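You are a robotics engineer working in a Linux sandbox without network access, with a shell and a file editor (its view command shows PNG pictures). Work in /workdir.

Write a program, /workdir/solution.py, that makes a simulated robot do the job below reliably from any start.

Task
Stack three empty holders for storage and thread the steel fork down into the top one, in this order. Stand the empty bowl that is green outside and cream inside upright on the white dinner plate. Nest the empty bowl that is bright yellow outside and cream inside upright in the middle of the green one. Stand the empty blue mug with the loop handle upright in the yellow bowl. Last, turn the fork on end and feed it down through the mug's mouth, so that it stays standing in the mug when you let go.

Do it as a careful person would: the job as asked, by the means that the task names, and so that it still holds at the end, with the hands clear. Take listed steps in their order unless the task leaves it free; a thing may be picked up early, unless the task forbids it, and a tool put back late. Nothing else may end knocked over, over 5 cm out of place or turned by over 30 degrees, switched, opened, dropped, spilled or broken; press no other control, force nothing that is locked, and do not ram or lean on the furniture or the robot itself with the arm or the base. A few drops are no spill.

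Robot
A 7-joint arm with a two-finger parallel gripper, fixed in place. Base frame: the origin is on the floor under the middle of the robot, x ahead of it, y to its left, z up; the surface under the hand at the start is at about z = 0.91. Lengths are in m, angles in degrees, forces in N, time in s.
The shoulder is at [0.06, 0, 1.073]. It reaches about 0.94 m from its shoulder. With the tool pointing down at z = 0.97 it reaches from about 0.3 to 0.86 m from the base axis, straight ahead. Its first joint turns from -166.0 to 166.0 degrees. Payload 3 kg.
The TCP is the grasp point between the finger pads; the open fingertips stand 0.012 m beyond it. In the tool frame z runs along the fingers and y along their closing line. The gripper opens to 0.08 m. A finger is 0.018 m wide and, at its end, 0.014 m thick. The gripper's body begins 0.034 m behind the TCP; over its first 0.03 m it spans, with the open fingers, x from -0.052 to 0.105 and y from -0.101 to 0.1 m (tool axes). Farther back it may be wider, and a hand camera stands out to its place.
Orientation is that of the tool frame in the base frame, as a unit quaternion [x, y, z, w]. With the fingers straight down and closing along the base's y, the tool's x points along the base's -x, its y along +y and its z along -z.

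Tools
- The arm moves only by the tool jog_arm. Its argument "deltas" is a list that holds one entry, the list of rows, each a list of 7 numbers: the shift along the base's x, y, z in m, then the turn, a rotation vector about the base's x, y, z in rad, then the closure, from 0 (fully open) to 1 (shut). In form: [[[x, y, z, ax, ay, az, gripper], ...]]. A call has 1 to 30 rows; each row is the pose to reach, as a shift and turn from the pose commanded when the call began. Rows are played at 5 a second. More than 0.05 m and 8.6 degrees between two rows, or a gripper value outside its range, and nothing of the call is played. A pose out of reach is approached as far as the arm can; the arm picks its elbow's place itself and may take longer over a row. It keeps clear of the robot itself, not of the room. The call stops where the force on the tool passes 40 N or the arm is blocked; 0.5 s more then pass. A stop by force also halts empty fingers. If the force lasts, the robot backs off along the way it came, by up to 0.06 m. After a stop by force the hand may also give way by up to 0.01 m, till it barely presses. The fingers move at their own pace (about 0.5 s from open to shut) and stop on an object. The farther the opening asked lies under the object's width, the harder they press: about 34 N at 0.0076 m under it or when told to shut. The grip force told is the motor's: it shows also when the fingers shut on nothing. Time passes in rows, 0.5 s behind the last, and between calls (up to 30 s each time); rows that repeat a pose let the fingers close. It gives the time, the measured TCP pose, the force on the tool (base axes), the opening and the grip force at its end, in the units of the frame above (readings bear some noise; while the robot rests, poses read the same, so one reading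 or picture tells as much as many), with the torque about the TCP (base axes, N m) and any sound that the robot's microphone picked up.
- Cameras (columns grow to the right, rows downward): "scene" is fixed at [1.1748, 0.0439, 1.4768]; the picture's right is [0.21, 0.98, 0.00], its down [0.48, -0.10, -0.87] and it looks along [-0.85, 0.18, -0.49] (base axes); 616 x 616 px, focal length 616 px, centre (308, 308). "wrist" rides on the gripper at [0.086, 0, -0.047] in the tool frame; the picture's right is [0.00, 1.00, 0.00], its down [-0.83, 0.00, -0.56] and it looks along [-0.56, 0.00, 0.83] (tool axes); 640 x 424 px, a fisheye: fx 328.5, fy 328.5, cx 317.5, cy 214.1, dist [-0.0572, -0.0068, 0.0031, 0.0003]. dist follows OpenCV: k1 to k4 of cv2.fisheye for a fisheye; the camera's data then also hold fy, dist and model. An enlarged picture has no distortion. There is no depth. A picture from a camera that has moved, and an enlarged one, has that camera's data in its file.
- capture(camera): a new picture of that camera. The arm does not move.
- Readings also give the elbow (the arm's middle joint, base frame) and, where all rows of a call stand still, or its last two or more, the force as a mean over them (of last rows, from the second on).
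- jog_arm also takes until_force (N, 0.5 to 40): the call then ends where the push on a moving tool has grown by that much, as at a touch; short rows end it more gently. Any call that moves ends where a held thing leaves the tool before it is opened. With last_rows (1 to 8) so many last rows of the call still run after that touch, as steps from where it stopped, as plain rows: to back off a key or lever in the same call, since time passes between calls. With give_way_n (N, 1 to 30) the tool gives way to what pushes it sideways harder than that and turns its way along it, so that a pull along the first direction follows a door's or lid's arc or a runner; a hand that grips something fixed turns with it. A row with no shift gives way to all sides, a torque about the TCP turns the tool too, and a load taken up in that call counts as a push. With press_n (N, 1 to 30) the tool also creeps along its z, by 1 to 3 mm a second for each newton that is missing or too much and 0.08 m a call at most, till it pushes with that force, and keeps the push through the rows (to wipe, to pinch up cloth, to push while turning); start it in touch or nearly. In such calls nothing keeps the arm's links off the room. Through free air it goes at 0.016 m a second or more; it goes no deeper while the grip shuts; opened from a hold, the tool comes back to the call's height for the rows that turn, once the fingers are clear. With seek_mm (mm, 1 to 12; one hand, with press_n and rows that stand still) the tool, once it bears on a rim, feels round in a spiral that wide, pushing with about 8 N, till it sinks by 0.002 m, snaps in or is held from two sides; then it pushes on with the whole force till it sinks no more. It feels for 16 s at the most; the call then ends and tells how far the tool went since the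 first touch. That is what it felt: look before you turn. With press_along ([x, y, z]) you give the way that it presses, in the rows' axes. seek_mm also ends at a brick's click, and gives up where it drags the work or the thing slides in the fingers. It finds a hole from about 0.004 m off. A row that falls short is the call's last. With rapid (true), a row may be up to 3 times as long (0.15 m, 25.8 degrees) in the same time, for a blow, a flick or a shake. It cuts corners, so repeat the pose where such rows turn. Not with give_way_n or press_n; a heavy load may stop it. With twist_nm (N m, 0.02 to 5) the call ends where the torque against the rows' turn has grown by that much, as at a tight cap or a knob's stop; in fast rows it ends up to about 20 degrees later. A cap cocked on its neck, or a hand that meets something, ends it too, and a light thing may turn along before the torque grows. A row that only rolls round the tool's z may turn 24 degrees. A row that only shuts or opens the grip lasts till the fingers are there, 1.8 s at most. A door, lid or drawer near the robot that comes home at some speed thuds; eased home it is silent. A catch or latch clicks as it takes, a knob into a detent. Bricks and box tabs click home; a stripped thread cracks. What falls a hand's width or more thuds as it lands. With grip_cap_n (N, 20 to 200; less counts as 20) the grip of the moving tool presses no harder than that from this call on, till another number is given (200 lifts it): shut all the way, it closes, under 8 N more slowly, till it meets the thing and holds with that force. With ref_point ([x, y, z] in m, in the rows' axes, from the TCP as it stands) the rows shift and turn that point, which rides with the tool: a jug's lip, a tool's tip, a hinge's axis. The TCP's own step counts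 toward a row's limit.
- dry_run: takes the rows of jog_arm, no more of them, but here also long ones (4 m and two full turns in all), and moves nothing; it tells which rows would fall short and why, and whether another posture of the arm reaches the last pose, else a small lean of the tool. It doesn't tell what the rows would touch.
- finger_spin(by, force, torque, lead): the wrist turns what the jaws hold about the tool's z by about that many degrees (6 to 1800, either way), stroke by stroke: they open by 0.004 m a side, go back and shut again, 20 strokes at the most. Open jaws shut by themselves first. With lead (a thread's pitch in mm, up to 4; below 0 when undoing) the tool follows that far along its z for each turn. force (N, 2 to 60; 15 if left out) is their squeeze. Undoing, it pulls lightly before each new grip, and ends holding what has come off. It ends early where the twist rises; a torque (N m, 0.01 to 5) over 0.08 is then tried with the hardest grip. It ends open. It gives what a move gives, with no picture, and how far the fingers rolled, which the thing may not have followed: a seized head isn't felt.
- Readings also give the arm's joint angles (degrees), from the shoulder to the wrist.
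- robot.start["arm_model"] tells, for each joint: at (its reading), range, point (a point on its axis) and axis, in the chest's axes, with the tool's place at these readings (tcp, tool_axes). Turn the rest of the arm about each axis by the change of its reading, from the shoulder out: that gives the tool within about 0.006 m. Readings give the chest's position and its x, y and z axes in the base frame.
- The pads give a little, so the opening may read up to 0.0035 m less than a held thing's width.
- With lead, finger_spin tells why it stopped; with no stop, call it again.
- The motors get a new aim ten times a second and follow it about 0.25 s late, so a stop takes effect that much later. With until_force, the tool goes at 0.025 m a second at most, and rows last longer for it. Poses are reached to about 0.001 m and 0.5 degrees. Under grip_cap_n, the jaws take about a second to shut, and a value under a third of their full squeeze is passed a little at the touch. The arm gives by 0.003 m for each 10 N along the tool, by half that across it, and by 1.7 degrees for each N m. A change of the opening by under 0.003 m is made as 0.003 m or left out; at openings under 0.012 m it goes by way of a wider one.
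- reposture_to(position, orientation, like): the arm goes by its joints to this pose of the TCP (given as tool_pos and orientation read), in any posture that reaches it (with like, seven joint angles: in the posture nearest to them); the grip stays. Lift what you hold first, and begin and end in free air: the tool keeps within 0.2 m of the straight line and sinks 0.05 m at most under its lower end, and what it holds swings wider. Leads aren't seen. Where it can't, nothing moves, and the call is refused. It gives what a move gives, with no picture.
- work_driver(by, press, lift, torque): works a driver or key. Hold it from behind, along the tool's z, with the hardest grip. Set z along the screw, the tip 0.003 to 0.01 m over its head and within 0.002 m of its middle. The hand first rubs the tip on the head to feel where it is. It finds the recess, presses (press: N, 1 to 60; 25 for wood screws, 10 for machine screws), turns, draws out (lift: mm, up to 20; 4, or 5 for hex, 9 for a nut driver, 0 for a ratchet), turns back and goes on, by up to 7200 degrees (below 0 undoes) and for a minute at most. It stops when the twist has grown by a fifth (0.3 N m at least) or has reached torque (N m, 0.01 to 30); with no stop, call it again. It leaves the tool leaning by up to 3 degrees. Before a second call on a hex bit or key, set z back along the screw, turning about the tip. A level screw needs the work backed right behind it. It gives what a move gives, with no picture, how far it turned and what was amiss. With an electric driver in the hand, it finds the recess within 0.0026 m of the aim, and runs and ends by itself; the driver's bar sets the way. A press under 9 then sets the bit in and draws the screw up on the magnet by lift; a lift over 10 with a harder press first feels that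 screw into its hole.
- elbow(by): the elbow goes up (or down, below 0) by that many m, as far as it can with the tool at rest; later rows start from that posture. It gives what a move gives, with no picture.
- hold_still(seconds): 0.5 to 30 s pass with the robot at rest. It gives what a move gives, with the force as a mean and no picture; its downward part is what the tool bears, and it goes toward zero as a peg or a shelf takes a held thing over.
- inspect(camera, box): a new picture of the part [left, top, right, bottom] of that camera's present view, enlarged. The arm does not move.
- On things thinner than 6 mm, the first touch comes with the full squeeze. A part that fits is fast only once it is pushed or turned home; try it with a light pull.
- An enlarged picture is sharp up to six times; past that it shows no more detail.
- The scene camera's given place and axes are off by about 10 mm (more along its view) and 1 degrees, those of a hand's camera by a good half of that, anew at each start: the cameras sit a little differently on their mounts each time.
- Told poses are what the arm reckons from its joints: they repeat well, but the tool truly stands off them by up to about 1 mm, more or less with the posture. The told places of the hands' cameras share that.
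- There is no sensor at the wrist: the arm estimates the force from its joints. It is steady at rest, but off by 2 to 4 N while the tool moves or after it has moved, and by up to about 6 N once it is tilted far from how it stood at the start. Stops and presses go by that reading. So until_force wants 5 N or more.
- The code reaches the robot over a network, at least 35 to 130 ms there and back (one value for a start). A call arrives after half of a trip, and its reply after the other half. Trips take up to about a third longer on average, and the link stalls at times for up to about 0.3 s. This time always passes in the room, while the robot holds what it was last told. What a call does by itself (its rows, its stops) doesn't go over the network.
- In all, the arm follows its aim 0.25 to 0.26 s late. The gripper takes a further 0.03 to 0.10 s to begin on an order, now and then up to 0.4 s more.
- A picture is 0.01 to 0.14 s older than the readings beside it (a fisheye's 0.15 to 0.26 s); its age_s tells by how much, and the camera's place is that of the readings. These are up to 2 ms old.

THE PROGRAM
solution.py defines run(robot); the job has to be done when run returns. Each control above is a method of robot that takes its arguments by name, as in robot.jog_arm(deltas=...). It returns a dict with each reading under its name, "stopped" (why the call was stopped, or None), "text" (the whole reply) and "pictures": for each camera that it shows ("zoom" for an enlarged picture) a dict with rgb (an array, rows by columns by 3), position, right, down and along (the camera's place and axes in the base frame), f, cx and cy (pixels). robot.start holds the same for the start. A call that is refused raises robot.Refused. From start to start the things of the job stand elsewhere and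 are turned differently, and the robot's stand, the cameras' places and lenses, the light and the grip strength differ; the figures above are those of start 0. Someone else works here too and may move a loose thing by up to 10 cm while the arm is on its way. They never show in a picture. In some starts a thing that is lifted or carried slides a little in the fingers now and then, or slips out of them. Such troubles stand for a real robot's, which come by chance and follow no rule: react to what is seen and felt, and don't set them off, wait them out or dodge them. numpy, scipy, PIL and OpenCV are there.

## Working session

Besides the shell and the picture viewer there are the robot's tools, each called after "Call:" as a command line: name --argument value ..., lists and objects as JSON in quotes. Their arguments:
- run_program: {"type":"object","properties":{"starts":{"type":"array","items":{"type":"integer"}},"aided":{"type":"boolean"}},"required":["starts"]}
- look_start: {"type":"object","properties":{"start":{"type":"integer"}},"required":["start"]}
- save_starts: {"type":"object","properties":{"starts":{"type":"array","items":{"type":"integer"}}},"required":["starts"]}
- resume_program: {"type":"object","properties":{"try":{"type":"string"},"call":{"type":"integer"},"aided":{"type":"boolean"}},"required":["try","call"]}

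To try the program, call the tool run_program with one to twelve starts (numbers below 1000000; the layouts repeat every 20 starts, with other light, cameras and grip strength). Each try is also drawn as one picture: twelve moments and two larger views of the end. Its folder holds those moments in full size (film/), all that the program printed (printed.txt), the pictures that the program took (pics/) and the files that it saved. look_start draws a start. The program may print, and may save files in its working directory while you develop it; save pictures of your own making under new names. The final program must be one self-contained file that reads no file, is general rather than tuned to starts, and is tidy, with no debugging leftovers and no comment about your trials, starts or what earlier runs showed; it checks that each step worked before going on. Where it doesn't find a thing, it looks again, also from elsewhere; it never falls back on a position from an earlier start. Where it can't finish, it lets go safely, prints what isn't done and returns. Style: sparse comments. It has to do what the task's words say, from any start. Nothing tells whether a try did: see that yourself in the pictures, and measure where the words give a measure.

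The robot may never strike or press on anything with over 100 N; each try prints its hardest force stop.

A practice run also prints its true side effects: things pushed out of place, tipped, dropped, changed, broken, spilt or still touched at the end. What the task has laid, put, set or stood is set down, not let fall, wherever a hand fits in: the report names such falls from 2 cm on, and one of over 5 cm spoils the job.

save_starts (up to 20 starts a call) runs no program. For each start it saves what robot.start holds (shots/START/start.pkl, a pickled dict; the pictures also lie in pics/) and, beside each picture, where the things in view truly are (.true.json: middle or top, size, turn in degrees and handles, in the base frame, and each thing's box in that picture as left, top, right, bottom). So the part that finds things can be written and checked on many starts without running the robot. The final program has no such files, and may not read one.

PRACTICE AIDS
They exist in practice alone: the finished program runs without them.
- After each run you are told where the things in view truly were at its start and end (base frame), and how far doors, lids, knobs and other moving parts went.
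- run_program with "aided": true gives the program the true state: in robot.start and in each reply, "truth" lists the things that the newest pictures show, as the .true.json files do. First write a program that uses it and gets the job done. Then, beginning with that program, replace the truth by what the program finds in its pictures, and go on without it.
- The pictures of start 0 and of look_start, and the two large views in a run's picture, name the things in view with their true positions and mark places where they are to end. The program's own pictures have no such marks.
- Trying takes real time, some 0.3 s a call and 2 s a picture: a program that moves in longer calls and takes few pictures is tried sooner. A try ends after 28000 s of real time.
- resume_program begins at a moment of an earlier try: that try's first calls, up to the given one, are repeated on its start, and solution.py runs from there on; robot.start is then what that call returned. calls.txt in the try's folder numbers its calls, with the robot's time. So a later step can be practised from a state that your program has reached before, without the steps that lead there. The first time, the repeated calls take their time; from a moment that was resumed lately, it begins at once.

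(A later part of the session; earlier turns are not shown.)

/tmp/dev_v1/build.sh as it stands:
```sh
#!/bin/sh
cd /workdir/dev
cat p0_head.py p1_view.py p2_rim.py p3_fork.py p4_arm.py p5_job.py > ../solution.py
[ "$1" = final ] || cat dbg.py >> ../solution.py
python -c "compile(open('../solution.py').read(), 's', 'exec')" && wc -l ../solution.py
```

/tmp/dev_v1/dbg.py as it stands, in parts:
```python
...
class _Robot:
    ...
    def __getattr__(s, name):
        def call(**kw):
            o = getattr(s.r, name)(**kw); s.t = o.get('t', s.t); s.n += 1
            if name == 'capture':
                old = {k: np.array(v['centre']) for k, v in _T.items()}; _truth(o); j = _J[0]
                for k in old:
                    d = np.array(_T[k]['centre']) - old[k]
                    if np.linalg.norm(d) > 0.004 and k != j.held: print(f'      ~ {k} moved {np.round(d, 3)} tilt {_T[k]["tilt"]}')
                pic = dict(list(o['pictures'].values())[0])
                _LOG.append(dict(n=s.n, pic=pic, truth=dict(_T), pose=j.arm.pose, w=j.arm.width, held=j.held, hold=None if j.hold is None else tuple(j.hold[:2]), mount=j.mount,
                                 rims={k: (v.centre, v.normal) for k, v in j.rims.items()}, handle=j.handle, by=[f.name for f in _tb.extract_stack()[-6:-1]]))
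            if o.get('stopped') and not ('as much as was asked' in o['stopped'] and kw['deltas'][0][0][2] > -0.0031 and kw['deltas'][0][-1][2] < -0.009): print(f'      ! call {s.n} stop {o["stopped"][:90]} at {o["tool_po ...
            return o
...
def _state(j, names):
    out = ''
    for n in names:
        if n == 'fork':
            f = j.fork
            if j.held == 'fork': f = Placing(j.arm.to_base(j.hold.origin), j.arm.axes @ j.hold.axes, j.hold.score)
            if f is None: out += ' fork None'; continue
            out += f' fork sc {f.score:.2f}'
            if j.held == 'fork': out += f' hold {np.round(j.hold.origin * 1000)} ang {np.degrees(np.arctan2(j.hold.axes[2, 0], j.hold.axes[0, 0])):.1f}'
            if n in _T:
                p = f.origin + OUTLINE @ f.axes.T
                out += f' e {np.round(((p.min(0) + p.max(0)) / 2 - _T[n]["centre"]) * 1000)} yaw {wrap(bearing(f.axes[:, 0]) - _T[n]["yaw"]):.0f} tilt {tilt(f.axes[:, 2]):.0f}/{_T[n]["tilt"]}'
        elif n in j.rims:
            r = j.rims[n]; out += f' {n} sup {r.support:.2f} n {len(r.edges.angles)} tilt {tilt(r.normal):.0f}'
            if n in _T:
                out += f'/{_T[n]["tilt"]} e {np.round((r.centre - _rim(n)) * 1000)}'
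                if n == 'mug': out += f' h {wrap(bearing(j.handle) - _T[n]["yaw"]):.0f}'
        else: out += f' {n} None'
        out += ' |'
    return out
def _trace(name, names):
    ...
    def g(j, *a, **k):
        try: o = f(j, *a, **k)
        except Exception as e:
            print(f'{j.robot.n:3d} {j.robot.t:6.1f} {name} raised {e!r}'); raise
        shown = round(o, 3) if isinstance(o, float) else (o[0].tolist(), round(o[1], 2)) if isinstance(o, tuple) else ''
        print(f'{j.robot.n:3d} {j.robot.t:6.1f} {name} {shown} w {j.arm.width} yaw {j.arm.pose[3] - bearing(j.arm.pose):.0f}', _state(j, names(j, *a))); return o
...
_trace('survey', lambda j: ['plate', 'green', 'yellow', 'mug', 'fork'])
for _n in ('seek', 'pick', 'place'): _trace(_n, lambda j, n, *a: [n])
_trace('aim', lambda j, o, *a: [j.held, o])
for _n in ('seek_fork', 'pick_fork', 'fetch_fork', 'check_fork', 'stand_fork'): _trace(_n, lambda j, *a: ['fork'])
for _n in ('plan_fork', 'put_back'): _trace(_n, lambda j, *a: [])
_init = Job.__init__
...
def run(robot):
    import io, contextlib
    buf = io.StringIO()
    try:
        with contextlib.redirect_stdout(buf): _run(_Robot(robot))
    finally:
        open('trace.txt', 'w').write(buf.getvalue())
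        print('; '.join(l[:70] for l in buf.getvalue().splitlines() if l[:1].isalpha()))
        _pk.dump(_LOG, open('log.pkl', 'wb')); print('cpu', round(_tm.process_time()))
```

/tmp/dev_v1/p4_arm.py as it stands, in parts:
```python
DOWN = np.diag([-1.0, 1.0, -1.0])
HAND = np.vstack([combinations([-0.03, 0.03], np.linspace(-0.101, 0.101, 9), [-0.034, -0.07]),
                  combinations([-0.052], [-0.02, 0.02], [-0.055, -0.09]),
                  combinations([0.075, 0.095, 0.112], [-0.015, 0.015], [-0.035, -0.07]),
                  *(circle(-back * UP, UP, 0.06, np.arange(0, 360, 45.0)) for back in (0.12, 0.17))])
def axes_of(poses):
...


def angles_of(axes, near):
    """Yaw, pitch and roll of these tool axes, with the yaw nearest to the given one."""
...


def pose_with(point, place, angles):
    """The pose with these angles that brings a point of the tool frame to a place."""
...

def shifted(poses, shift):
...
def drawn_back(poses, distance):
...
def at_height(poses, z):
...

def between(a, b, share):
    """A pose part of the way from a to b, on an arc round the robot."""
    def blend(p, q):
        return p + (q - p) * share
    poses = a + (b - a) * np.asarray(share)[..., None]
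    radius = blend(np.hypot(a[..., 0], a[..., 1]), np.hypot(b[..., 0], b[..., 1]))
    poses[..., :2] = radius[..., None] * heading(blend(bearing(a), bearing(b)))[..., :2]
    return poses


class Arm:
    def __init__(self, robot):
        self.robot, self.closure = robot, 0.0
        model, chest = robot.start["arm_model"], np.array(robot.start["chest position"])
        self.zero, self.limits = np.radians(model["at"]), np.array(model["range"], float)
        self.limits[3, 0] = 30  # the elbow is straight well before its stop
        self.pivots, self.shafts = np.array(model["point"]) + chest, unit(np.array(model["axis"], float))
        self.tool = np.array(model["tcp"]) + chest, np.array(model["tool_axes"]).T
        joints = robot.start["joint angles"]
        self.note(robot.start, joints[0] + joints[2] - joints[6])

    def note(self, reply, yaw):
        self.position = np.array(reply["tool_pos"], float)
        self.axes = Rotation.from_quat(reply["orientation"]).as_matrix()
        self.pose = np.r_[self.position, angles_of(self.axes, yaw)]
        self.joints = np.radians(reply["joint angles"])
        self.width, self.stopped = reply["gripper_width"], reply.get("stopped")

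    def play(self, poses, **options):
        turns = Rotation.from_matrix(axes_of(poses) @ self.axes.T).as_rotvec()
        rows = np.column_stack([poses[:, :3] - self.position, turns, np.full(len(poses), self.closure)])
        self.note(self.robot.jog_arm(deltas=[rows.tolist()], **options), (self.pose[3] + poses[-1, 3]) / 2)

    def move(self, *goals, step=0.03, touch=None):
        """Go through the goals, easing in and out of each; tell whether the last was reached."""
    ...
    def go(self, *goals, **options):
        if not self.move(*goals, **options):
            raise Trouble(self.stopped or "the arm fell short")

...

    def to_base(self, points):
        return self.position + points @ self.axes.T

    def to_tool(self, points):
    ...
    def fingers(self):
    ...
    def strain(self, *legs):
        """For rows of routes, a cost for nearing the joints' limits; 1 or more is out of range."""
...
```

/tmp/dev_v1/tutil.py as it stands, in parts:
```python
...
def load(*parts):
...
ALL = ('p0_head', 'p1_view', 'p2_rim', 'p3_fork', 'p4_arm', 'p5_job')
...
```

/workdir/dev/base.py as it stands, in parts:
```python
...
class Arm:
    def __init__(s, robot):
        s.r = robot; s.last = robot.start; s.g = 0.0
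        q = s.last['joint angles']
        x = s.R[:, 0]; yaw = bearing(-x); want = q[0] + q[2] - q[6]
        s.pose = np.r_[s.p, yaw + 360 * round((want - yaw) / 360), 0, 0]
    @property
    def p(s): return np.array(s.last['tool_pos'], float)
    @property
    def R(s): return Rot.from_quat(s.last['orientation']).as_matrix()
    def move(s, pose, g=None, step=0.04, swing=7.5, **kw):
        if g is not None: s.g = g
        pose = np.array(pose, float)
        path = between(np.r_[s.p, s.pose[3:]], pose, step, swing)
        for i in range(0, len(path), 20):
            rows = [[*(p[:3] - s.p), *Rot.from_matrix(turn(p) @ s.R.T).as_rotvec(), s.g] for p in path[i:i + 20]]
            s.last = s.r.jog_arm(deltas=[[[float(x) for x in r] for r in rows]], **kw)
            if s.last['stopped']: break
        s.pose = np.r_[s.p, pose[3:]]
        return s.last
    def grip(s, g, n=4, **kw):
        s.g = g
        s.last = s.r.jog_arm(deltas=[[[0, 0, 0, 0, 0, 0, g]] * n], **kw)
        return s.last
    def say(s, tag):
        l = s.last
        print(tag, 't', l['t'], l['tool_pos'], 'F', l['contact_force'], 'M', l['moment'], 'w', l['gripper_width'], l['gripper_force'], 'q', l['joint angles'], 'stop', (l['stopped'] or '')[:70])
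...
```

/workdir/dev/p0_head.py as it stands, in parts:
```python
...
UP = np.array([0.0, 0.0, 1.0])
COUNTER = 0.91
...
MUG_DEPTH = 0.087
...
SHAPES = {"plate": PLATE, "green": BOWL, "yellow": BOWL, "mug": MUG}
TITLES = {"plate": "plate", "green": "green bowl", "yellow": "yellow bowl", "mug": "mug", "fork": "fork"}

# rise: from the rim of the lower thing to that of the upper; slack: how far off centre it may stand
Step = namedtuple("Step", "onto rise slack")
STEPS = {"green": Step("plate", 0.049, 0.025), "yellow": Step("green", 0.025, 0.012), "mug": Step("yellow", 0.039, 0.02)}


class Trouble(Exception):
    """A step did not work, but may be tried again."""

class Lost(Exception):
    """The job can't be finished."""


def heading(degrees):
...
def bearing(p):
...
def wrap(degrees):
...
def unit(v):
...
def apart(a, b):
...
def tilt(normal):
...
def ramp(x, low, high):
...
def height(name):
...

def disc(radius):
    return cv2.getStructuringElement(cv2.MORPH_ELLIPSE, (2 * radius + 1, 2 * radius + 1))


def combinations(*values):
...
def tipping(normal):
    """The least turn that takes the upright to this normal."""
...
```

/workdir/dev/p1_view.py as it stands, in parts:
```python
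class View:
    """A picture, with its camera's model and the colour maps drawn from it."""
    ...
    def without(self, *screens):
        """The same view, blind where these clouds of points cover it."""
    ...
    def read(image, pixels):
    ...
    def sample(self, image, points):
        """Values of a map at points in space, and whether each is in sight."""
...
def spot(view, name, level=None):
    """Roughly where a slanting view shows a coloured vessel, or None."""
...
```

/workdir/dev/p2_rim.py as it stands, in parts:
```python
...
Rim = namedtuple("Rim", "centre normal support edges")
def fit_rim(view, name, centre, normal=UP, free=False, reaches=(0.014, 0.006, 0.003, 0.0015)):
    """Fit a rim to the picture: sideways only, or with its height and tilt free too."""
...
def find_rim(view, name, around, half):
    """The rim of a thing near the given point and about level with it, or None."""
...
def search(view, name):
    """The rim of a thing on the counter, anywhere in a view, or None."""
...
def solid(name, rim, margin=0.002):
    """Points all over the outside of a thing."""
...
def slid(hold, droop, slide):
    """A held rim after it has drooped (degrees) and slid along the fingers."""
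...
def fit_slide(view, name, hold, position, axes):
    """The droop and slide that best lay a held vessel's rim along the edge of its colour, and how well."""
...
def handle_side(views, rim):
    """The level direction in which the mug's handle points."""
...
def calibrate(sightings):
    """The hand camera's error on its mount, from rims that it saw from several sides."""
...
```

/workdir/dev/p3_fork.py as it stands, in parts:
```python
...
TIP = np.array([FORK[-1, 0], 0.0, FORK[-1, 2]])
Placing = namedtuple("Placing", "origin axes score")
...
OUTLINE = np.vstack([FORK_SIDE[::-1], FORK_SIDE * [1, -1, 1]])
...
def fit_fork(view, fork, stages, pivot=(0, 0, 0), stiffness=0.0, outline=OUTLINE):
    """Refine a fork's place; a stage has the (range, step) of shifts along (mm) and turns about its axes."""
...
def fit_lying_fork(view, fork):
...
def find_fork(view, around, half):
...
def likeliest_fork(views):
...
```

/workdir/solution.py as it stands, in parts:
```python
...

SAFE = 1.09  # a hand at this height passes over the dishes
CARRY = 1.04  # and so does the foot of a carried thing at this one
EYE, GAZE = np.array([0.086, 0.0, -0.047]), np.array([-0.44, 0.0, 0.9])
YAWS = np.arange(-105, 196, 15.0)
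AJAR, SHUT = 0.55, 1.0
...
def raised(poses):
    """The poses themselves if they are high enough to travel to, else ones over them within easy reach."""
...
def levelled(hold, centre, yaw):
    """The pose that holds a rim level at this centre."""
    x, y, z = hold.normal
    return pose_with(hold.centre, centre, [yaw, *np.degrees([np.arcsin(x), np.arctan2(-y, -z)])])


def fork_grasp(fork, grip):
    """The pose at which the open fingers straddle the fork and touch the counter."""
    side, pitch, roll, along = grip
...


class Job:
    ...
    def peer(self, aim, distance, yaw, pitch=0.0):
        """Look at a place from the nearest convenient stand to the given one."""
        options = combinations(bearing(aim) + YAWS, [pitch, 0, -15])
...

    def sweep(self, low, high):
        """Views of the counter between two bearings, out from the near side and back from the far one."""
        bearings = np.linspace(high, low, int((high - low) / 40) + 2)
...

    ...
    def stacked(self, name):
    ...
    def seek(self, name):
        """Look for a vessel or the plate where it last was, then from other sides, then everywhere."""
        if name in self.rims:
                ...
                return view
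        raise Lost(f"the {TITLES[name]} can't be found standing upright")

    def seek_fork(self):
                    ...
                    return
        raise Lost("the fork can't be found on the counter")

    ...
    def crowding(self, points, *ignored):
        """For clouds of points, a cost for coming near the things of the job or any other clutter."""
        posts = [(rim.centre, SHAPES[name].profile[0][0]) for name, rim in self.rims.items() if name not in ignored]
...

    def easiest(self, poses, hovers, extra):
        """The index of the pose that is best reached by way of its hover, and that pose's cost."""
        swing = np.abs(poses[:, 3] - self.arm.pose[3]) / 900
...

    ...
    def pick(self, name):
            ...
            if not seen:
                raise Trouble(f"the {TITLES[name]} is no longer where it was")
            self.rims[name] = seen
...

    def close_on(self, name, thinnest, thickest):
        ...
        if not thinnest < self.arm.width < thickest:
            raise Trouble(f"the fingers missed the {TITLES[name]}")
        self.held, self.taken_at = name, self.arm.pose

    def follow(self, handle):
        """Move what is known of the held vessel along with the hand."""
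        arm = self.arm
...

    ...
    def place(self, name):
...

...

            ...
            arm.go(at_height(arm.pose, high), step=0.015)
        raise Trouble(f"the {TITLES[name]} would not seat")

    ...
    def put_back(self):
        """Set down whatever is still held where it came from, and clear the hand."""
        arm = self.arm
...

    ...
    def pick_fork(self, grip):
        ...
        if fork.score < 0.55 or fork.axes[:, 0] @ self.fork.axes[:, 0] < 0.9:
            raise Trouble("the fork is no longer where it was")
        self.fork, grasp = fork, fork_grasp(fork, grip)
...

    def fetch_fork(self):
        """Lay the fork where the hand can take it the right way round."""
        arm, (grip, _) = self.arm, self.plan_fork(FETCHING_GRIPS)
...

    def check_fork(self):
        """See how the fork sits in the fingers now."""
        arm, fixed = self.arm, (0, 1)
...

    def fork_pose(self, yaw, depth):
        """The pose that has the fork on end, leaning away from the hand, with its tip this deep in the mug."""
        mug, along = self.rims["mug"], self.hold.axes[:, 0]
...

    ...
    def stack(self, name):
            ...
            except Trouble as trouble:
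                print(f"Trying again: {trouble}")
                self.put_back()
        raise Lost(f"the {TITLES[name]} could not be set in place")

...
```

```bash
cd /workdir; python - <<'E'
def sub(path, old, new, count=1):
    s = open(path).read(); assert old in s, (path, old); open(path, 'w').write(s.replace(old, new, count))
p = 'dev/p0_head.py'
sub(p, '''class Lost(''', '''class Blocked(Trouble):
    """The arm could not go the chosen way."""


class Lost(''')
sub(p, '''# rise: from the rim of the lower thing to that of the upper; slack: how far off centre it may stand
Step = namedtuple("Step", "onto rise slack")
STEPS = {"green": Step("plate", 0.049, 0.025), "yellow": Step("green", 0.025, 0.012), "mug": Step("yellow", 0.039, 0.02)}
''', '''# rise: from the plate's foot to the stacked rim; slack: how far off the middle of `within` it may stand
Step = namedtuple("Step", "onto rise within slack")
STEPS = {"green": Step("plate", 0.074, "plate", 0.022), "yellow": Step("green", 0.099, "plate", 0.032),
         "mug": Step("yellow", 0.138, "yellow", 0.02)}
ORDER = (*STEPS, "fork")
''')
sub(p, '''def disc(''', '''def stacked(name):
    return COUNTER + STEPS[name].rise


def disc(''')
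p = 'dev/p4_arm.py'
sub(p, '''DOWN = np.diag([-1.0, 1.0, -1.0])
''', '''SAFE = 1.09  # a hand at this height passes over the dishes
SHOULDER = np.array([0.06, 0.0, 1.073])
DOWN = np.diag([-1.0, 1.0, -1.0])
''')
sub(p, '''def between(''', '''def raised(poses, z=SAFE):
    """The poses lifted to at least this height, and drawn in as far as the arm's length needs."""
    poses, along = at_height(poses, np.maximum(poses[..., 2:3], z)), axes_of(poses)[..., 2]
    for _ in range(4):
        wrist = poses[..., :3] - 0.207 * along - SHOULDER
        span = np.hypot(np.linalg.norm(np.cross(wrist, along), axis=-1) - 0.088, (wrist * along).sum(-1))
        poses = shifted(poses, -np.maximum(span - 0.695, 0)[..., None] * heading(bearing(poses)))
    return poses


def carried(poses, points=HAND):
    return poses[..., None, :3] + points @ np.swapaxes(axes_of(poses), -1, -2)


def between(''')
sub(p, '''        self.limits[3, 0] = 30  # the elbow is straight well before its stop
''', '''        self.limits[0] = -135, 135  # the robot's column stands behind
        self.limits[3, 0] = 30  # the elbow is straight well before its stop
''')
sub(p, '''        joints = robot.start["joint angles"]
        self.note(robot.start, joints[0] + joints[2] - joints[6])

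    def note(self, reply, yaw):
''', '''        self.note(robot.start)

    def note(self, reply):
''')
sub(p, '''        self.pose = np.r_[self.position, angles_of(self.axes, yaw)]
        self.joints = np.radians(reply["joint angles"])
''', '''        self.joints = np.radians(reply["joint angles"])
        self.pose = np.r_[self.position, angles_of(self.axes, np.degrees(self.joints @ [1, 0, 1, 0, 0, 0, -1]))]
''')
sub(p, '''**options), (self.pose[3] + poses[-1, 3]) / 2)''', '''**options))''')
sub(p, '''raise Trouble(self.stopped or "the arm fell short")''', '''if self.closure == SHUT and self.width < 0.0015:
                raise Trouble("the load slipped out of the fingers")
            raise Blocked(self.stopped or "the arm fell short")''')
sub(p, '''SHOULDER =''', '''SHUT, EASED = 1.0, 0.75
SHOULDER =''')
sub(p, '''    def to_base(''', '''    @property
    def loaded(self):
        return self.closure == SHUT and self.width > 0.0015

    def to_base(''')
sub(p, '''if self.closure == SHUT and self.width < 0.0015:''', '''if self.closure == SHUT and not self.loaded:''')
E
cat > dev/p5_job.py <<'E'
CARRY = 1.04  # the foot of a carried thing passes over the dishes at this height
EYE, GAZE = np.array([0.086, 0.0, -0.047]), np.array([-0.44, 0.0, 0.9])
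YAWS = np.arange(-105, 196, 15.0)
FORK_LEAN = 20.0

# Grips on the fork: camera towards the tines (1) or the handle (-1), pitch, roll, place along it
STANDING_GRIPS = np.array([(1, 30, 0, -0.058), (1, 25, 0, -0.064)])
FETCHING_GRIPS = np.vstack([combinations([1, -1], [0, 15, 28], [0], [-0.05, -0.025, 0]),
                            combinations([1, -1], [0, 15], [-11, 11], [-0.005])])

# How a vessel was taken: its rim in the tool frame, what fit_slide made of that, and its handle's side
Taken = namedtuple("Taken", "hold slide handle")


def rim_grasp(name, rim, yaw, side):
    shape, tipped = SHAPES[name], tipping(rim.normal)
    axes = tipped @ axes_of(np.array([0, 0, 0, yaw, 0, side * shape.lean]))
    place = rim.centre + side * shape.wall * tipped @ heading(yaw + 90) + shape.bite * axes[:, 2]
    return np.r_[place, angles_of(axes, yaw)]


def levelled(hold, centre, yaw):
    """The pose that holds a rim level at this centre."""
    x, y, z = hold.normal
    return pose_with(hold.centre, centre, [yaw, *np.degrees([np.arcsin(x), np.arctan2(-y, -z)])])


def fork_grasp(fork, grip):
    """The pose at which the open fingers straddle the fork and touch the counter."""
    side, pitch, roll, along = grip
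    place = fork.origin + along * fork.axes[:, 0]
    middle = bearing(place) + 45
    pose = np.r_[place, middle + wrap(bearing(-side * fork.axes[:, 0]) - middle), pitch, roll]
    tips = combinations([-0.009, 0.009], [-0.027, 0.027], [0.012]) @ axes_of(pose).T
    return at_height(pose, COUNTER - tips[:, 2].min())


class Job:
    def __init__(self, robot):
        self.robot, self.arm = robot, Arm(robot)
        self.mount, self.views = np.zeros(6), []
        self.rims, self.handle, self.fork, self.mug_spot = {}, heading(0), None, None
        self.held = self.hold = self.taken = self.taken_at = self.chosen = None
        self.done, self.vacated, self.shunned, self.fetches = [], [], [], 0

    # Looking

    def look(self):
        picture = self.robot.capture(camera="wrist")["pictures"]["wrist"]
        return View(picture, self.mount, self.arm.fingers())

    def glance(self):
        """Where the fixed camera sees the stacked mug, if it does."""
        return spot(View(self.robot.capture(camera="scene")["pictures"]["scene"]), "mug", stacked("mug"))

    def peer(self, aim, distance, yaw, pitch=0.0):
        """Look at a place from the nearest convenient stand to the given one."""
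        arm, options = self.arm, combinations(bearing(aim) + YAWS, [pitch, 0, -15])
        wanted = np.array([pose_with(EYE + distance * GAZE, aim, [*option, 0]) for option in options])
        poses = raised(wanted)
        cost = 3 * arm.strain(poses) + np.abs(options - [yaw, pitch]).sum(1) / 120 + 4 * apart(poses, wanted)
        arm.move(raised(arm.pose), poses[(cost + self.crowding(carried(poses))).argmin()])
        return self.look()

    def sweep(self, low=-60, high=100):
        """Views of the counter between two bearings, out from the near side and back from the far one."""
        bearings = np.linspace(high, low, int((high - low) / 40) + 2)
        stands = [(b, 35 * (-1) ** (k + 1), 0) for k, b in enumerate(bearings)] + [(b, 165, 15) for b in bearings[::-1]]
        for b, turn, pitch in stands:
            yield self.peer(0.62 * heading(b) + COUNTER * UP, 0.45, b + turn, pitch)

    def survey(self):
        scene = View(self.robot.start["pictures"]["scene"])
        self.rims = {name: Rim(place, UP, 0, None) for name in STEPS if (place := spot(scene, name)) is not None}
        spread = [bearing(rim.centre) for rim in self.rims.values()] + [-40, 70] * (len(self.rims) < len(STEPS))
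        self.take_stock(list(self.sweep(min(spread) - 5, max(spread) + 15)))
        if "plate" not in self.rims:
            self.seek("plate")

    def take_stock(self, views):
        for _ in range(2):
            sightings = [(view, name, rim) for view in views for name in SHAPES if (rim := search(view, name))]
            if sightings:
                self.mount = calibrate(sightings)
        for name in SHAPES:
            rims = [rim for _, seen, rim in sightings if seen == name]
            if rims:
                self.rims[name] = max(rims, key=lambda rim: sum(
                    other.support * (apart(other.centre, rim.centre) < 0.02) for other in rims) + rim.support)
        if "mug" in self.rims:
            self.handle = handle_side(views, self.rims["mug"])
        self.views = [view.without(*(self.body(name) for name in self.rims)) for view in views]
        self.fork = likeliest_fork(self.views)

    def body(self, name):
        rim = self.rims[name]
        points = solid(name, rim)
        if name == "mug":
            loop = combinations([0.04, 0.08], [-0.01, 0.01], [-0.075, -0.012])
            points = np.vstack([points, rim.centre + loop @ [self.handle, np.cross(UP, self.handle), rim.normal]])
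        return points

    def notice(self, view, name, half):
        """Find a thing on the stack or near where it last was, and remember it."""
        layers = list(SHAPES)
        clear = view.without(*(self.body(other) for other in layers[layers.index(name) + 1:] if other in self.rims))
        rim = None
        if name in STEPS and STEPS[name].onto in self.rims:
            rim = find_rim(clear, name, np.r_[self.rims[STEPS[name].onto].centre[:2], stacked(name)], 0.04)
        if not rim and name in self.rims:
            last = self.rims[name].centre
            rim = find_rim(clear, name, np.r_[last[:2], COUNTER + height(name)], half) or find_rim(clear, name, last, half)
        if rim:
            self.rims[name] = rim
            if name == "mug":
                self.handle = handle_side([view], rim)
        return bool(rim)

    def seek(self, name):
        """Look for a vessel or the plate where it last was, then from other sides, then everywhere."""
        if name in self.rims:
            aim = self.rims[name].centre
            for distance, turn, pitch in ((0.26, 0, 10), (0.34, 80, -15), (0.34, -160, -15)):
                view = self.peer(aim, distance, self.arm.pose[3] + turn, pitch)
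                if self.notice(view, name, 0.6 * distance):
                    return view
        for view in self.sweep():
            if rim := search(view, name):
                self.rims[name] = rim
                view = self.peer(rim.centre, 0.26, self.arm.pose[3], 10)
                if self.notice(view, name, 0.05):
                    return view
        raise Lost(f"the {TITLES[name]} can't be found standing upright")

    def seek_fork(self):
        for attempt in range(6):
            if self.fork is None or attempt == 3:
                self.fork = likeliest_fork(list(self.sweep())) or self.fork
            if self.fork is not None:
                turn = (0, 80, -160)[attempt % 3]
                view = self.peer(self.fork.origin, 0.3 + 0.03 * (attempt % 3), self.arm.pose[3] + turn, 20)
                if fork := find_fork(view, self.fork.origin, 0.2):
                    self.fork = fork
                    return
        raise Lost("the fork can't be found on the counter")

    # Checking

    def stands(self, name):
        rim, step = self.rims[name], STEPS[name]
        return (apart(rim.centre, self.rims[step.within].centre) < step.slack
                and abs(rim.centre[2] - stacked(name)) < 0.01 and tilt(rim.normal) < 8.5)

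    def check(self, name):
        """Look at a vessel and its neighbours, and tell whether it is in its place in the stack."""
        view = self.seek(name)
        for other in reversed(SHAPES):
            if other != name and other in self.rims and apart(self.rims[other].centre, self.rims[name].centre) < 0.3:
                if other != "green" or not self.stands_near("yellow"):
                    self.notice(view, other, 0.12)
        if name == "mug" and self.stands(name):
            self.mug_spot = self.glance()
        return self.stands(name)

    def stands_near(self, name):
        return name in self.rims and self.stands(name)

    def fork_stands(self):
        for turn in (0, 100, -200):
            view = self.peer(self.rims["mug"].centre + 0.03 * UP, 0.28, self.arm.pose[3] + turn, 20)
            if self.notice(view, "mug", 0.05) and fit_standing_fork(view, self.rims["mug"]).score > 0.52:
                self.notice(view, "yellow", 0.05)
                return self.stands("mug")
        return False

    def review(self):
        """After a mishap, take back the steps that no longer hold."""
        while self.done and not self.check(self.done[-1]):
            self.done.pop()
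        if len(self.done) == len(STEPS) and self.fork_stands():
            self.done.append("fork")

    # Moving

    def crowding(self, points, *ignored):
        """For clouds of points, a cost for coming near the things of the job or any other clutter."""
        posts = [(rim.centre, SHAPES[name].profile[0][0]) for name, rim in self.rims.items() if name not in ignored]
        if "mug" in self.rims and "mug" not in ignored:
            posts.append((self.rims["mug"].centre + 0.055 * self.handle - 0.012 * UP, 0.023))
        risk = np.zeros(points.shape[:-1])
        for top, radius in posts:
            gap = np.maximum(apart(points, top) - radius, points[..., 2] - top[2])
            risk = np.maximum(risk, 2 * ramp(gap, 0.025, -0.005) ** 2)
        marks, looks = 0, 0.4
        for view in self.views:
            clutter, seen = view.sample(view.clutter, points - 0.01 * UP)
            marks, looks = marks + clutter * seen, looks + seen
        risk += ramp(marks / looks, 0.45, 0.8) * ramp(points[..., 2], SAFE, SAFE - 0.04)
        return risk.max(-1) + 0.1 * risk.sum(-1)

    def easiest(self, poses, hovers, extra):
        """The index of the pose that is best reached by way of its hover, and that pose's cost."""
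        cost = self.arm.strain(raised(hovers), hovers, poses) + np.abs(poses[:, 3] - self.arm.pose[3]) / 900 + extra
        for pose in self.shunned:
            cost += (apart(poses, pose) < 0.04) & (np.abs(poses[:, 3] - pose[3]) < 25)
        self.chosen = poses[cost.argmin()]
        return cost.argmin(), cost.min()

    def travel(self, pose, step=0.03):
        arm, high = self.arm, raised(pose)
        arm.go(raised(arm.pose), high, step=step)
        if np.linalg.norm(high - pose) > 0.002:
            arm.go(pose, touch=10)

    def clear_height(self):
        """The height of the hand at which its load passes over everything."""
        arm = self.arm
        points = self.hold.origin + OUTLINE @ self.hold.axes.T if self.held == "fork" else solid(self.held, self.hold)
        top = max([CARRY] + [stacked(name) + 0.025 for name in self.done])
        return max(SAFE, arm.pose[2] + top - arm.to_base(points)[:, 2].min())

    def close_on(self, name):
        arm = self.arm
        arm.grip(SHUT)
        if not arm.loaded or arm.width > 0.015:
            raise Blocked(f"the fingers missed the {TITLES[name]}")
        self.held, self.taken_at = name, arm.pose

    def let_go(self, back=0.04):
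        arm, self.held = self.arm, None
        if arm.closure > EASED:
            arm.grip(EASED)
        arm.move(drawn_back(arm.pose, back), step=0.015)
        arm.move(raised(arm.pose, arm.pose[2] + back))

    def put_back(self):
        """Set down whatever is still held where it came from, and clear the hand."""
        arm = self.arm
        if self.held and arm.loaded:
            high = self.clear_height()
            arm.move(raised(arm.pose, high), raised(self.taken_at, high), step=0.02)
            if arm.loaded and arm.move(shifted(self.taken_at, 0.035 * UP), touch=7):
                arm.move(shifted(self.taken_at, -0.01 * UP), step=0.003, touch=6)
        if self.held in STEPS:
            self.follow()
        self.let_go(0.04 if arm.pose[2] < SAFE + 0.05 else 0.01)

    # Bowls and mug

    def pick(self, name):
        arm, rim = self.arm, self.rims[name]
        options = combinations(bearing(rim.centre) + YAWS, [-1, 1])
        poses = np.array([rim_grasp(name, rim, *option) for option in options])
        hovers = at_height(poses, max(SAFE, rim.centre[2] + 0.1))
        extra = self.crowding(carried(poses), name)
        if name == "mug":
            extra += 3 * ramp(unit(poses[:, :3] - rim.centre) @ self.handle, 0.2, 0.7)
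        k, _ = self.easiest(poses, hovers, extra)
        arm.closure = 0.55
        self.travel(hovers[k])
        for gaps in ([0.045], [0.035, 0]):
            rim = find_rim(self.look(), name, rim.centre, 0.02)
            if not rim:
                raise Trouble(f"the {TITLES[name]} is no longer where it was")
            self.rims[name], grasp = rim, rim_grasp(name, rim, *options[k])
            arm.go(*(drawn_back(grasp, gap) for gap in gaps), touch=9)
        self.close_on(name)
        axes = axes_of(grasp)
        self.hold = rim._replace(centre=(rim.centre - grasp[:3]) @ axes, normal=rim.normal @ axes)
        slide, _ = fit_slide(self.look(), name, self.hold, arm.position, arm.axes)
        self.taken = Taken(self.hold, slide, bearing(self.handle) - arm.pose[3])
        self.vacated.append(np.r_[rim.centre[:2], COUNTER])

    def follow(self):
        """Move what is known of the held vessel along with the hand."""
        arm = self.arm
        self.rims[self.held] = self.hold._replace(centre=arm.to_base(self.hold.centre), normal=arm.axes @ self.hold.normal)
        if self.held == "mug":
            self.handle = heading(arm.pose[3] + self.taken.handle)

    def check_hold(self):
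        """See how the vessel sits in the fingers now, and give the view past it."""
        arm, view = self.arm, self.look()
        if not arm.loaded:
            raise Trouble(f"the {TITLES[self.held]} slipped out of the fingers")
        slide, score = fit_slide(view, self.held, self.taken.hold, arm.position, arm.axes)
        if score > 0.4:
            self.hold = slid(self.taken.hold, *(slide - self.taken.slide))
        self.follow()
        return view.without(self.body(self.held))

    def seat(self, yaw):
        """The pose that has the held vessel in its place in the stack."""
        centre = np.r_[self.rims[STEPS[self.held].onto].centre[:2], stacked(self.held)]
        if self.held == "mug":
            centre -= 0.005 * heading(yaw + self.taken.handle)  # leaves room for the handle
        return levelled(self.hold, centre, yaw)

    def place(self, name):
        arm, onto = self.arm, STEPS[name].onto
        for _ in range(5):
            high = self.clear_height()
            arm.go(raised(arm.pose, high), step=0.015)
            yaws = bearing(self.rims[onto].centre) + YAWS
            poses = np.array([self.seat(yaw) for yaw in yaws])
            yaw = yaws[self.easiest(poses, at_height(poses, high), self.crowding(carried(poses), name, onto))[0]]
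            arm.go(at_height(self.seat(yaw), high), step=0.02)
            if self.aim(onto, yaw) and self.lower(onto, yaw):
                self.follow()
                return self.let_go()
        raise Blocked(f"the {TITLES[name]} would not seat")

    def aim(self, onto, yaw):
        """Find what the vessel goes onto; tell whether the hand is over it."""
        before = self.rims[onto].centre
        view = self.check_hold()
        rim = find_rim(view, onto, before, 0.03) or find_rim(view, onto, before, 0.14)
        if not rim:
            self.arm.go(shifted(self.arm.pose, 0.06 * UP), step=0.02)
            rim = find_rim(self.check_hold(), onto, before, 0.14)
        if not rim:
            raise Trouble(f"the {TITLES[onto]} is no longer where it was")
        self.rims[onto] = rim
        if onto in STEPS and apart(rim.centre, before) > 0.015:
            self.notice(view, "plate", 0.14)
            if not self.stands(onto):
                raise Trouble(f"the {TITLES[onto]} has left its place")
        return apart(self.seat(yaw), self.arm.pose) < 0.025

    def lower(self, onto, yaw):
        """Bring the vessel down till it touches; tell whether that was at its seat."""
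        arm, target = self.arm, self.rims[onto]
        arm.go(at_height(self.seat(yaw), max(self.seat(yaw)[2] + 0.045, CARRY)), step=0.015)
        rim = fit_rim(self.check_hold(), onto, target.centre, target.normal, reaches=(0.008, 0.003))
        if not rim or rim.support < 0.3 or apart(rim.centre, target.centre) > 0.012:
            return False
        seat = self.seat(yaw)
        if arm.move(shifted(seat, 0.03 * UP), touch=7):
            arm.move(shifted(seat, -0.015 * UP), step=0.003, touch=6)
        if not arm.loaded:
            raise Trouble(f"the {TITLES[self.held]} slipped out of the fingers")
        self.check_hold()
        return bool(arm.stopped) and abs(self.rims[self.held].centre[2] - stacked(self.held)) < 0.013

    def stack(self, name):
        if not self.check(name):
            self.pick(name)
            self.place(name)
            if not self.check(name):
                raise Trouble(f"the {TITLES[name]} does not stand as it should")
        self.done.append(name)

    # Fork

    def plan_fork(self, grips, extra=0):
        poses = np.array([fork_grasp(self.fork, grip) for grip in grips])
        k, cost = self.easiest(poses, shifted(poses, 0.07 * UP), self.crowding(carried(poses)) + extra)
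        return grips[k], cost

    def pick_fork(self, grip):
        arm = self.arm
        arm.closure = 0.6
        self.travel(shifted(fork_grasp(self.fork, grip), 0.07 * UP))
        fork = fit_lying_fork(self.look(), self.fork)
        if fork.score < 0.55 or fork.axes[:, 0] @ self.fork.axes[:, 0] < 0.9:
            raise Trouble("the fork is no longer where it was")
        self.fork, grasp = fork, fork_grasp(fork, grip)
        arm.go(shifted(grasp, 0.03 * UP), shifted(grasp, 0.008 * UP), touch=9)
        arm.move(shifted(grasp, -0.008 * UP), step=0.002, touch=6)
        arm.go(shifted(arm.pose, 0.001 * UP))
        self.close_on("fork")
        self.hold = Placing(arm.to_tool(fork.origin) * [1, 0, 1], arm.axes.T @ fork.axes, fork.score)

    def fetch_fork(self):
        """Lay the fork where the hand can take it the right way round."""
        arm, self.fetches = self.arm, self.fetches + 1
        grip, _ = self.plan_fork(FETCHING_GRIPS, np.abs(FETCHING_GRIPS) @ [0, 0, 0.025, 8])
        self.pick_fork(grip)
        arm.go(shifted(arm.pose, 0.04 * UP), step=0.015)
        ends = self.vacated + [self.fork.origin]
        places = [(a + b) / 2 for i, a in enumerate(ends) for b in ends[i:]]
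        turns = Rotation.from_rotvec(np.arange(0, 360, 20)[:, None] * UP, degrees=True).as_matrix()
        forks = [Placing(place, turn, 0) for place in places for turn in turns]
        poses, later = (np.array([fork_grasp(fork, g) for fork in forks]) for g in (grip, STANDING_GRIPS[0]))
        lying = np.array([fork.origin + OUTLINE[::6] @ fork.axes.T + 0.02 * UP for fork in forks])
        extra = (self.crowding(lying) + self.crowding(carried(poses)) + self.crowding(carried(later))
                 + arm.strain(raised(later), later) + apart(poses, arm.pose))
        k, _ = self.easiest(poses, shifted(poses, 0.07 * UP), extra)
        self.travel(shifted(poses[k], 0.012 * UP), step=0.02)
        self.fork = forks[k]
        arm.move(shifted(poses[k], -0.008 * UP), step=0.002, touch=5)
        self.let_go()

    def check_fork(self, *stages):
        """See how the fork sits in the fingers now."""
        arm, view = self.arm, self.look()
        if not arm.loaded:
            raise Trouble("the fork slipped out of the fingers")
        fork = Placing(arm.to_base(self.hold.origin), arm.axes @ self.hold.axes, 0)
        pivot = (arm.position - fork.origin) @ fork.axes * [1, 0, 0] + 0.005 * UP
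        fork = fit_fork(view, fork, stages, pivot, stiffness=0.003)
        if fork.score > 0.5:
            self.hold = Placing(arm.to_tool(fork.origin), arm.axes.T @ fork.axes, fork.score)

    def fork_pose(self, yaw, depth):
        """The pose that has the fork on end, leaning away from the hand, with its tip this deep in the mug."""
        mug, along = self.rims["mug"], self.hold.axes[:, 0]
        tip = mug.centre - depth * mug.normal - np.interp(depth, [0, MUG_DEPTH], [0.003, 0.016]) * heading(yaw)
        pitch = np.degrees(np.arctan2(along[2], along[0])) - 90 + FORK_LEAN
        return pose_with(self.hold.origin + self.hold.axes @ TIP, tip, [yaw, pitch, 0])

    def stand_fork(self):
        arm, mug = self.arm, self.rims["mug"]
        slipping = dict(x=(24, 2), y=(1, 1), pitch=(44, 2)), dict(x=(2, 0.5), y=(1, 0.5), pitch=(2, 0.5), yaw=(1, 0.5))
        self.check_fork(dict(x=(8, 0.5), y=(2, 0.5), z=(2, 1), yaw=(2, 0.5)))
        arm.go(shifted(arm.pose, 0.04 * UP), raised(arm.pose, SAFE + 0.05), step=0.02)
        self.check_fork(*slipping)
        yaws = bearing(mug.centre) + YAWS
        poses, hovers = (np.array([self.fork_pose(yaw, depth) for yaw in yaws]) for depth in (MUG_DEPTH, -0.035))
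        extra = self.crowding(carried(poses)) + 0.15 * (1 - heading(yaws) @ self.handle)
        yaw = yaws[self.easiest(poses, hovers, extra)[0]]
        arm.go(self.fork_pose(yaw, -0.035), step=0.02)
        self.check_fork(*slipping)
        seen = self.glance()
        if seen is not None and self.mug_spot is not None and apart(seen, self.mug_spot) > 0.025:
            raise Trouble("the mug is no longer where it was")
        arm.go(self.fork_pose(yaw, -0.02))
        if arm.move(self.fork_pose(yaw, 0), self.fork_pose(yaw, MUG_DEPTH - 0.015), touch=6):
            arm.move(self.fork_pose(yaw, MUG_DEPTH + 0.003), step=0.002, touch=5)
        if arm.loaded and arm.pose[2] > self.fork_pose(yaw, MUG_DEPTH - 0.03)[2]:
            raise Blocked("the fork would not go in")
        self.let_go(0.07)

    def thread(self):
        self.seek_fork()
        grip, cost = self.plan_fork(STANDING_GRIPS)
        if cost > 0.9 + 0.5 * self.fetches:
            return self.fetch_fork()
        self.pick_fork(grip)
        self.stand_fork()
        if not self.fork_stands():
            raise Trouble("the fork does not stand in the mug")
        self.done.append("fork")

    def work(self):
        self.survey()
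        tries = dict.fromkeys(ORDER, 0)
        while len(self.done) < len(ORDER):
            name = ORDER[len(self.done)]
            tries[name] += 1
            if tries[name] > 8:
                raise Lost(f"the {TITLES[name]} could not be set in place")
            try:
                if name == "fork":
                    self.thread()
                else:
                    self.stack(name)
            except Trouble as trouble:
                print(f"Trying again: {trouble}")
                if isinstance(trouble, Blocked):
                    self.shunned.append(self.chosen)
                self.put_back()
                self.review()


def run(robot):
    job = Job(robot)
    try:
        job.work()
    except (Lost, robot.Refused) as reason:
        job.put_back()
        print(f"Not done: {', '.join(TITLES[name] for name in ORDER[len(job.done):])} ({reason})")
E
python - <<'E'
def sub(path, old, new, count=1):
    s = open(path).read(); assert old in s, (path, old); open(path, 'w').write(s.replace(old, new, count))
p = '/workdir/dev/dbg.py'
sub(p, "out += f' {n} sup {r.support:.2f} n {len(r.edges.angles)} tilt", "out += f' {n} sup {r.support:.2f} tilt")
sub(p, '''for _n in ('seek', 'pick', 'place'): _trace(_n, lambda j, n, *a: [n])
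_trace('aim', lambda j, o, *a: [j.held, o])
for _n in ('seek_fork', 'pick_fork', 'fetch_fork', 'check_fork', 'stand_fork'): _trace(_n, lambda j, *a: ['fork'])
for _n in ('plan_fork', 'put_back'): _trace(_n, lambda j, *a: [])''', '''for _n in ('check', 'pick'): _trace(_n, lambda j, n, *a: [n])
for _n in ('aim', 'lower'): _trace(_n, lambda j, o, *a: [j.held, o])
for _n in ('seek_fork', 'pick_fork', 'check_fork'): _trace(_n, lambda j, *a: ['fork'])
for _n in ('plan_fork', 'put_back', 'fetch_fork', 'stand_fork', 'glance'): _trace(_n, lambda j, *a: [])
_trace('fork_stands', lambda j, *a: ['mug', 'yellow'])
_mv = Arm.move
def _move(a, *g, **k):
    ok = _mv(a, *g, **k)
    if not ok and not a.stopped: print(f'      ? call {a.robot.n} short at {np.round(a.pose, 3)} goal {np.round(g[-1], 3)} joints {np.degrees(a.joints).round()} {a.robot.why}')
    return ok
Arm.move = _move
_ez = Job.easiest
def _easiest(j, p, h, x):
    k, c = _ez(j, p, h, x)
    if c > 0.6: print(f'      cost {c:.2f} extra {(x + 0 * p[:, 0])[k]:.2f}')
    return k, c
Job.easiest = _easiest
_fs = fit_standing_fork
def fit_standing_fork(v, m):
    f = _fs(v, m); print(f'      standing score {f.score:.2f}'); return f''')
sub(p, "shown = round(o, 3) if isinstance(o, float) else (o[0].tolist(), round(o[1], 2)) if isinstance(o, tuple) else ''", "shown = (o[0].tolist(), round(float(o[1]), 2)) if isinstance(o, tuple) else '' if o is None else np.round(o, 3) if isinstance(o, np.ndarray) else o")
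sub(p, "s.t = o.get('t', s.t); s.n += 1", "s.t = o.get('t', s.t); s.n += 1; s.why = o.get('out of reach, approached as far as the arm can')")
sub(p, "if name == 'capture':", "if name == 'capture' and kw['camera'] == 'wrist':")
sub(p, "hold=None if j.hold is None else tuple(j.hold[:2]),", "hold=None if j.hold is None else tuple(j.hold[:2]), taken=j.taken and (j.taken.hold[:2], j.taken.slide),")
sub(p, "print('; '.join(l[:70]", "print('; '.join(l[:60]")
E
sh dev/build.sh; python - <<'E'
import sys; sys.path.insert(0,'/workdir/dev')
from tutil import *
G = load(*ALL); globals().update(G)
np.set_printoptions(precision=3,suppress=True)
for p in ([0.0766, 0.6659, 1.1073,73,25,0],[0.0887, 0.6922, 1.1598,146,25,0],[0.7,0,1.09,0,0,0],[0.8,0,1.09,0,0,0],[0.686,0.12,1.1,90,0,19]):
    print(raised(np.array(p,float)))
E
```

```text
1294 ../solution.py
[ 0.074  0.641  1.107 73.    25.     0.   ]
[  0.085   0.664   1.16  146.     25.      0.   ]
[0.7  0.   1.09 0.   0.   0.  ]
[0.8  0.   1.09 0.   0.   0.  ]
[ 0.686  0.12   1.1   90.     0.    19.   ]
```

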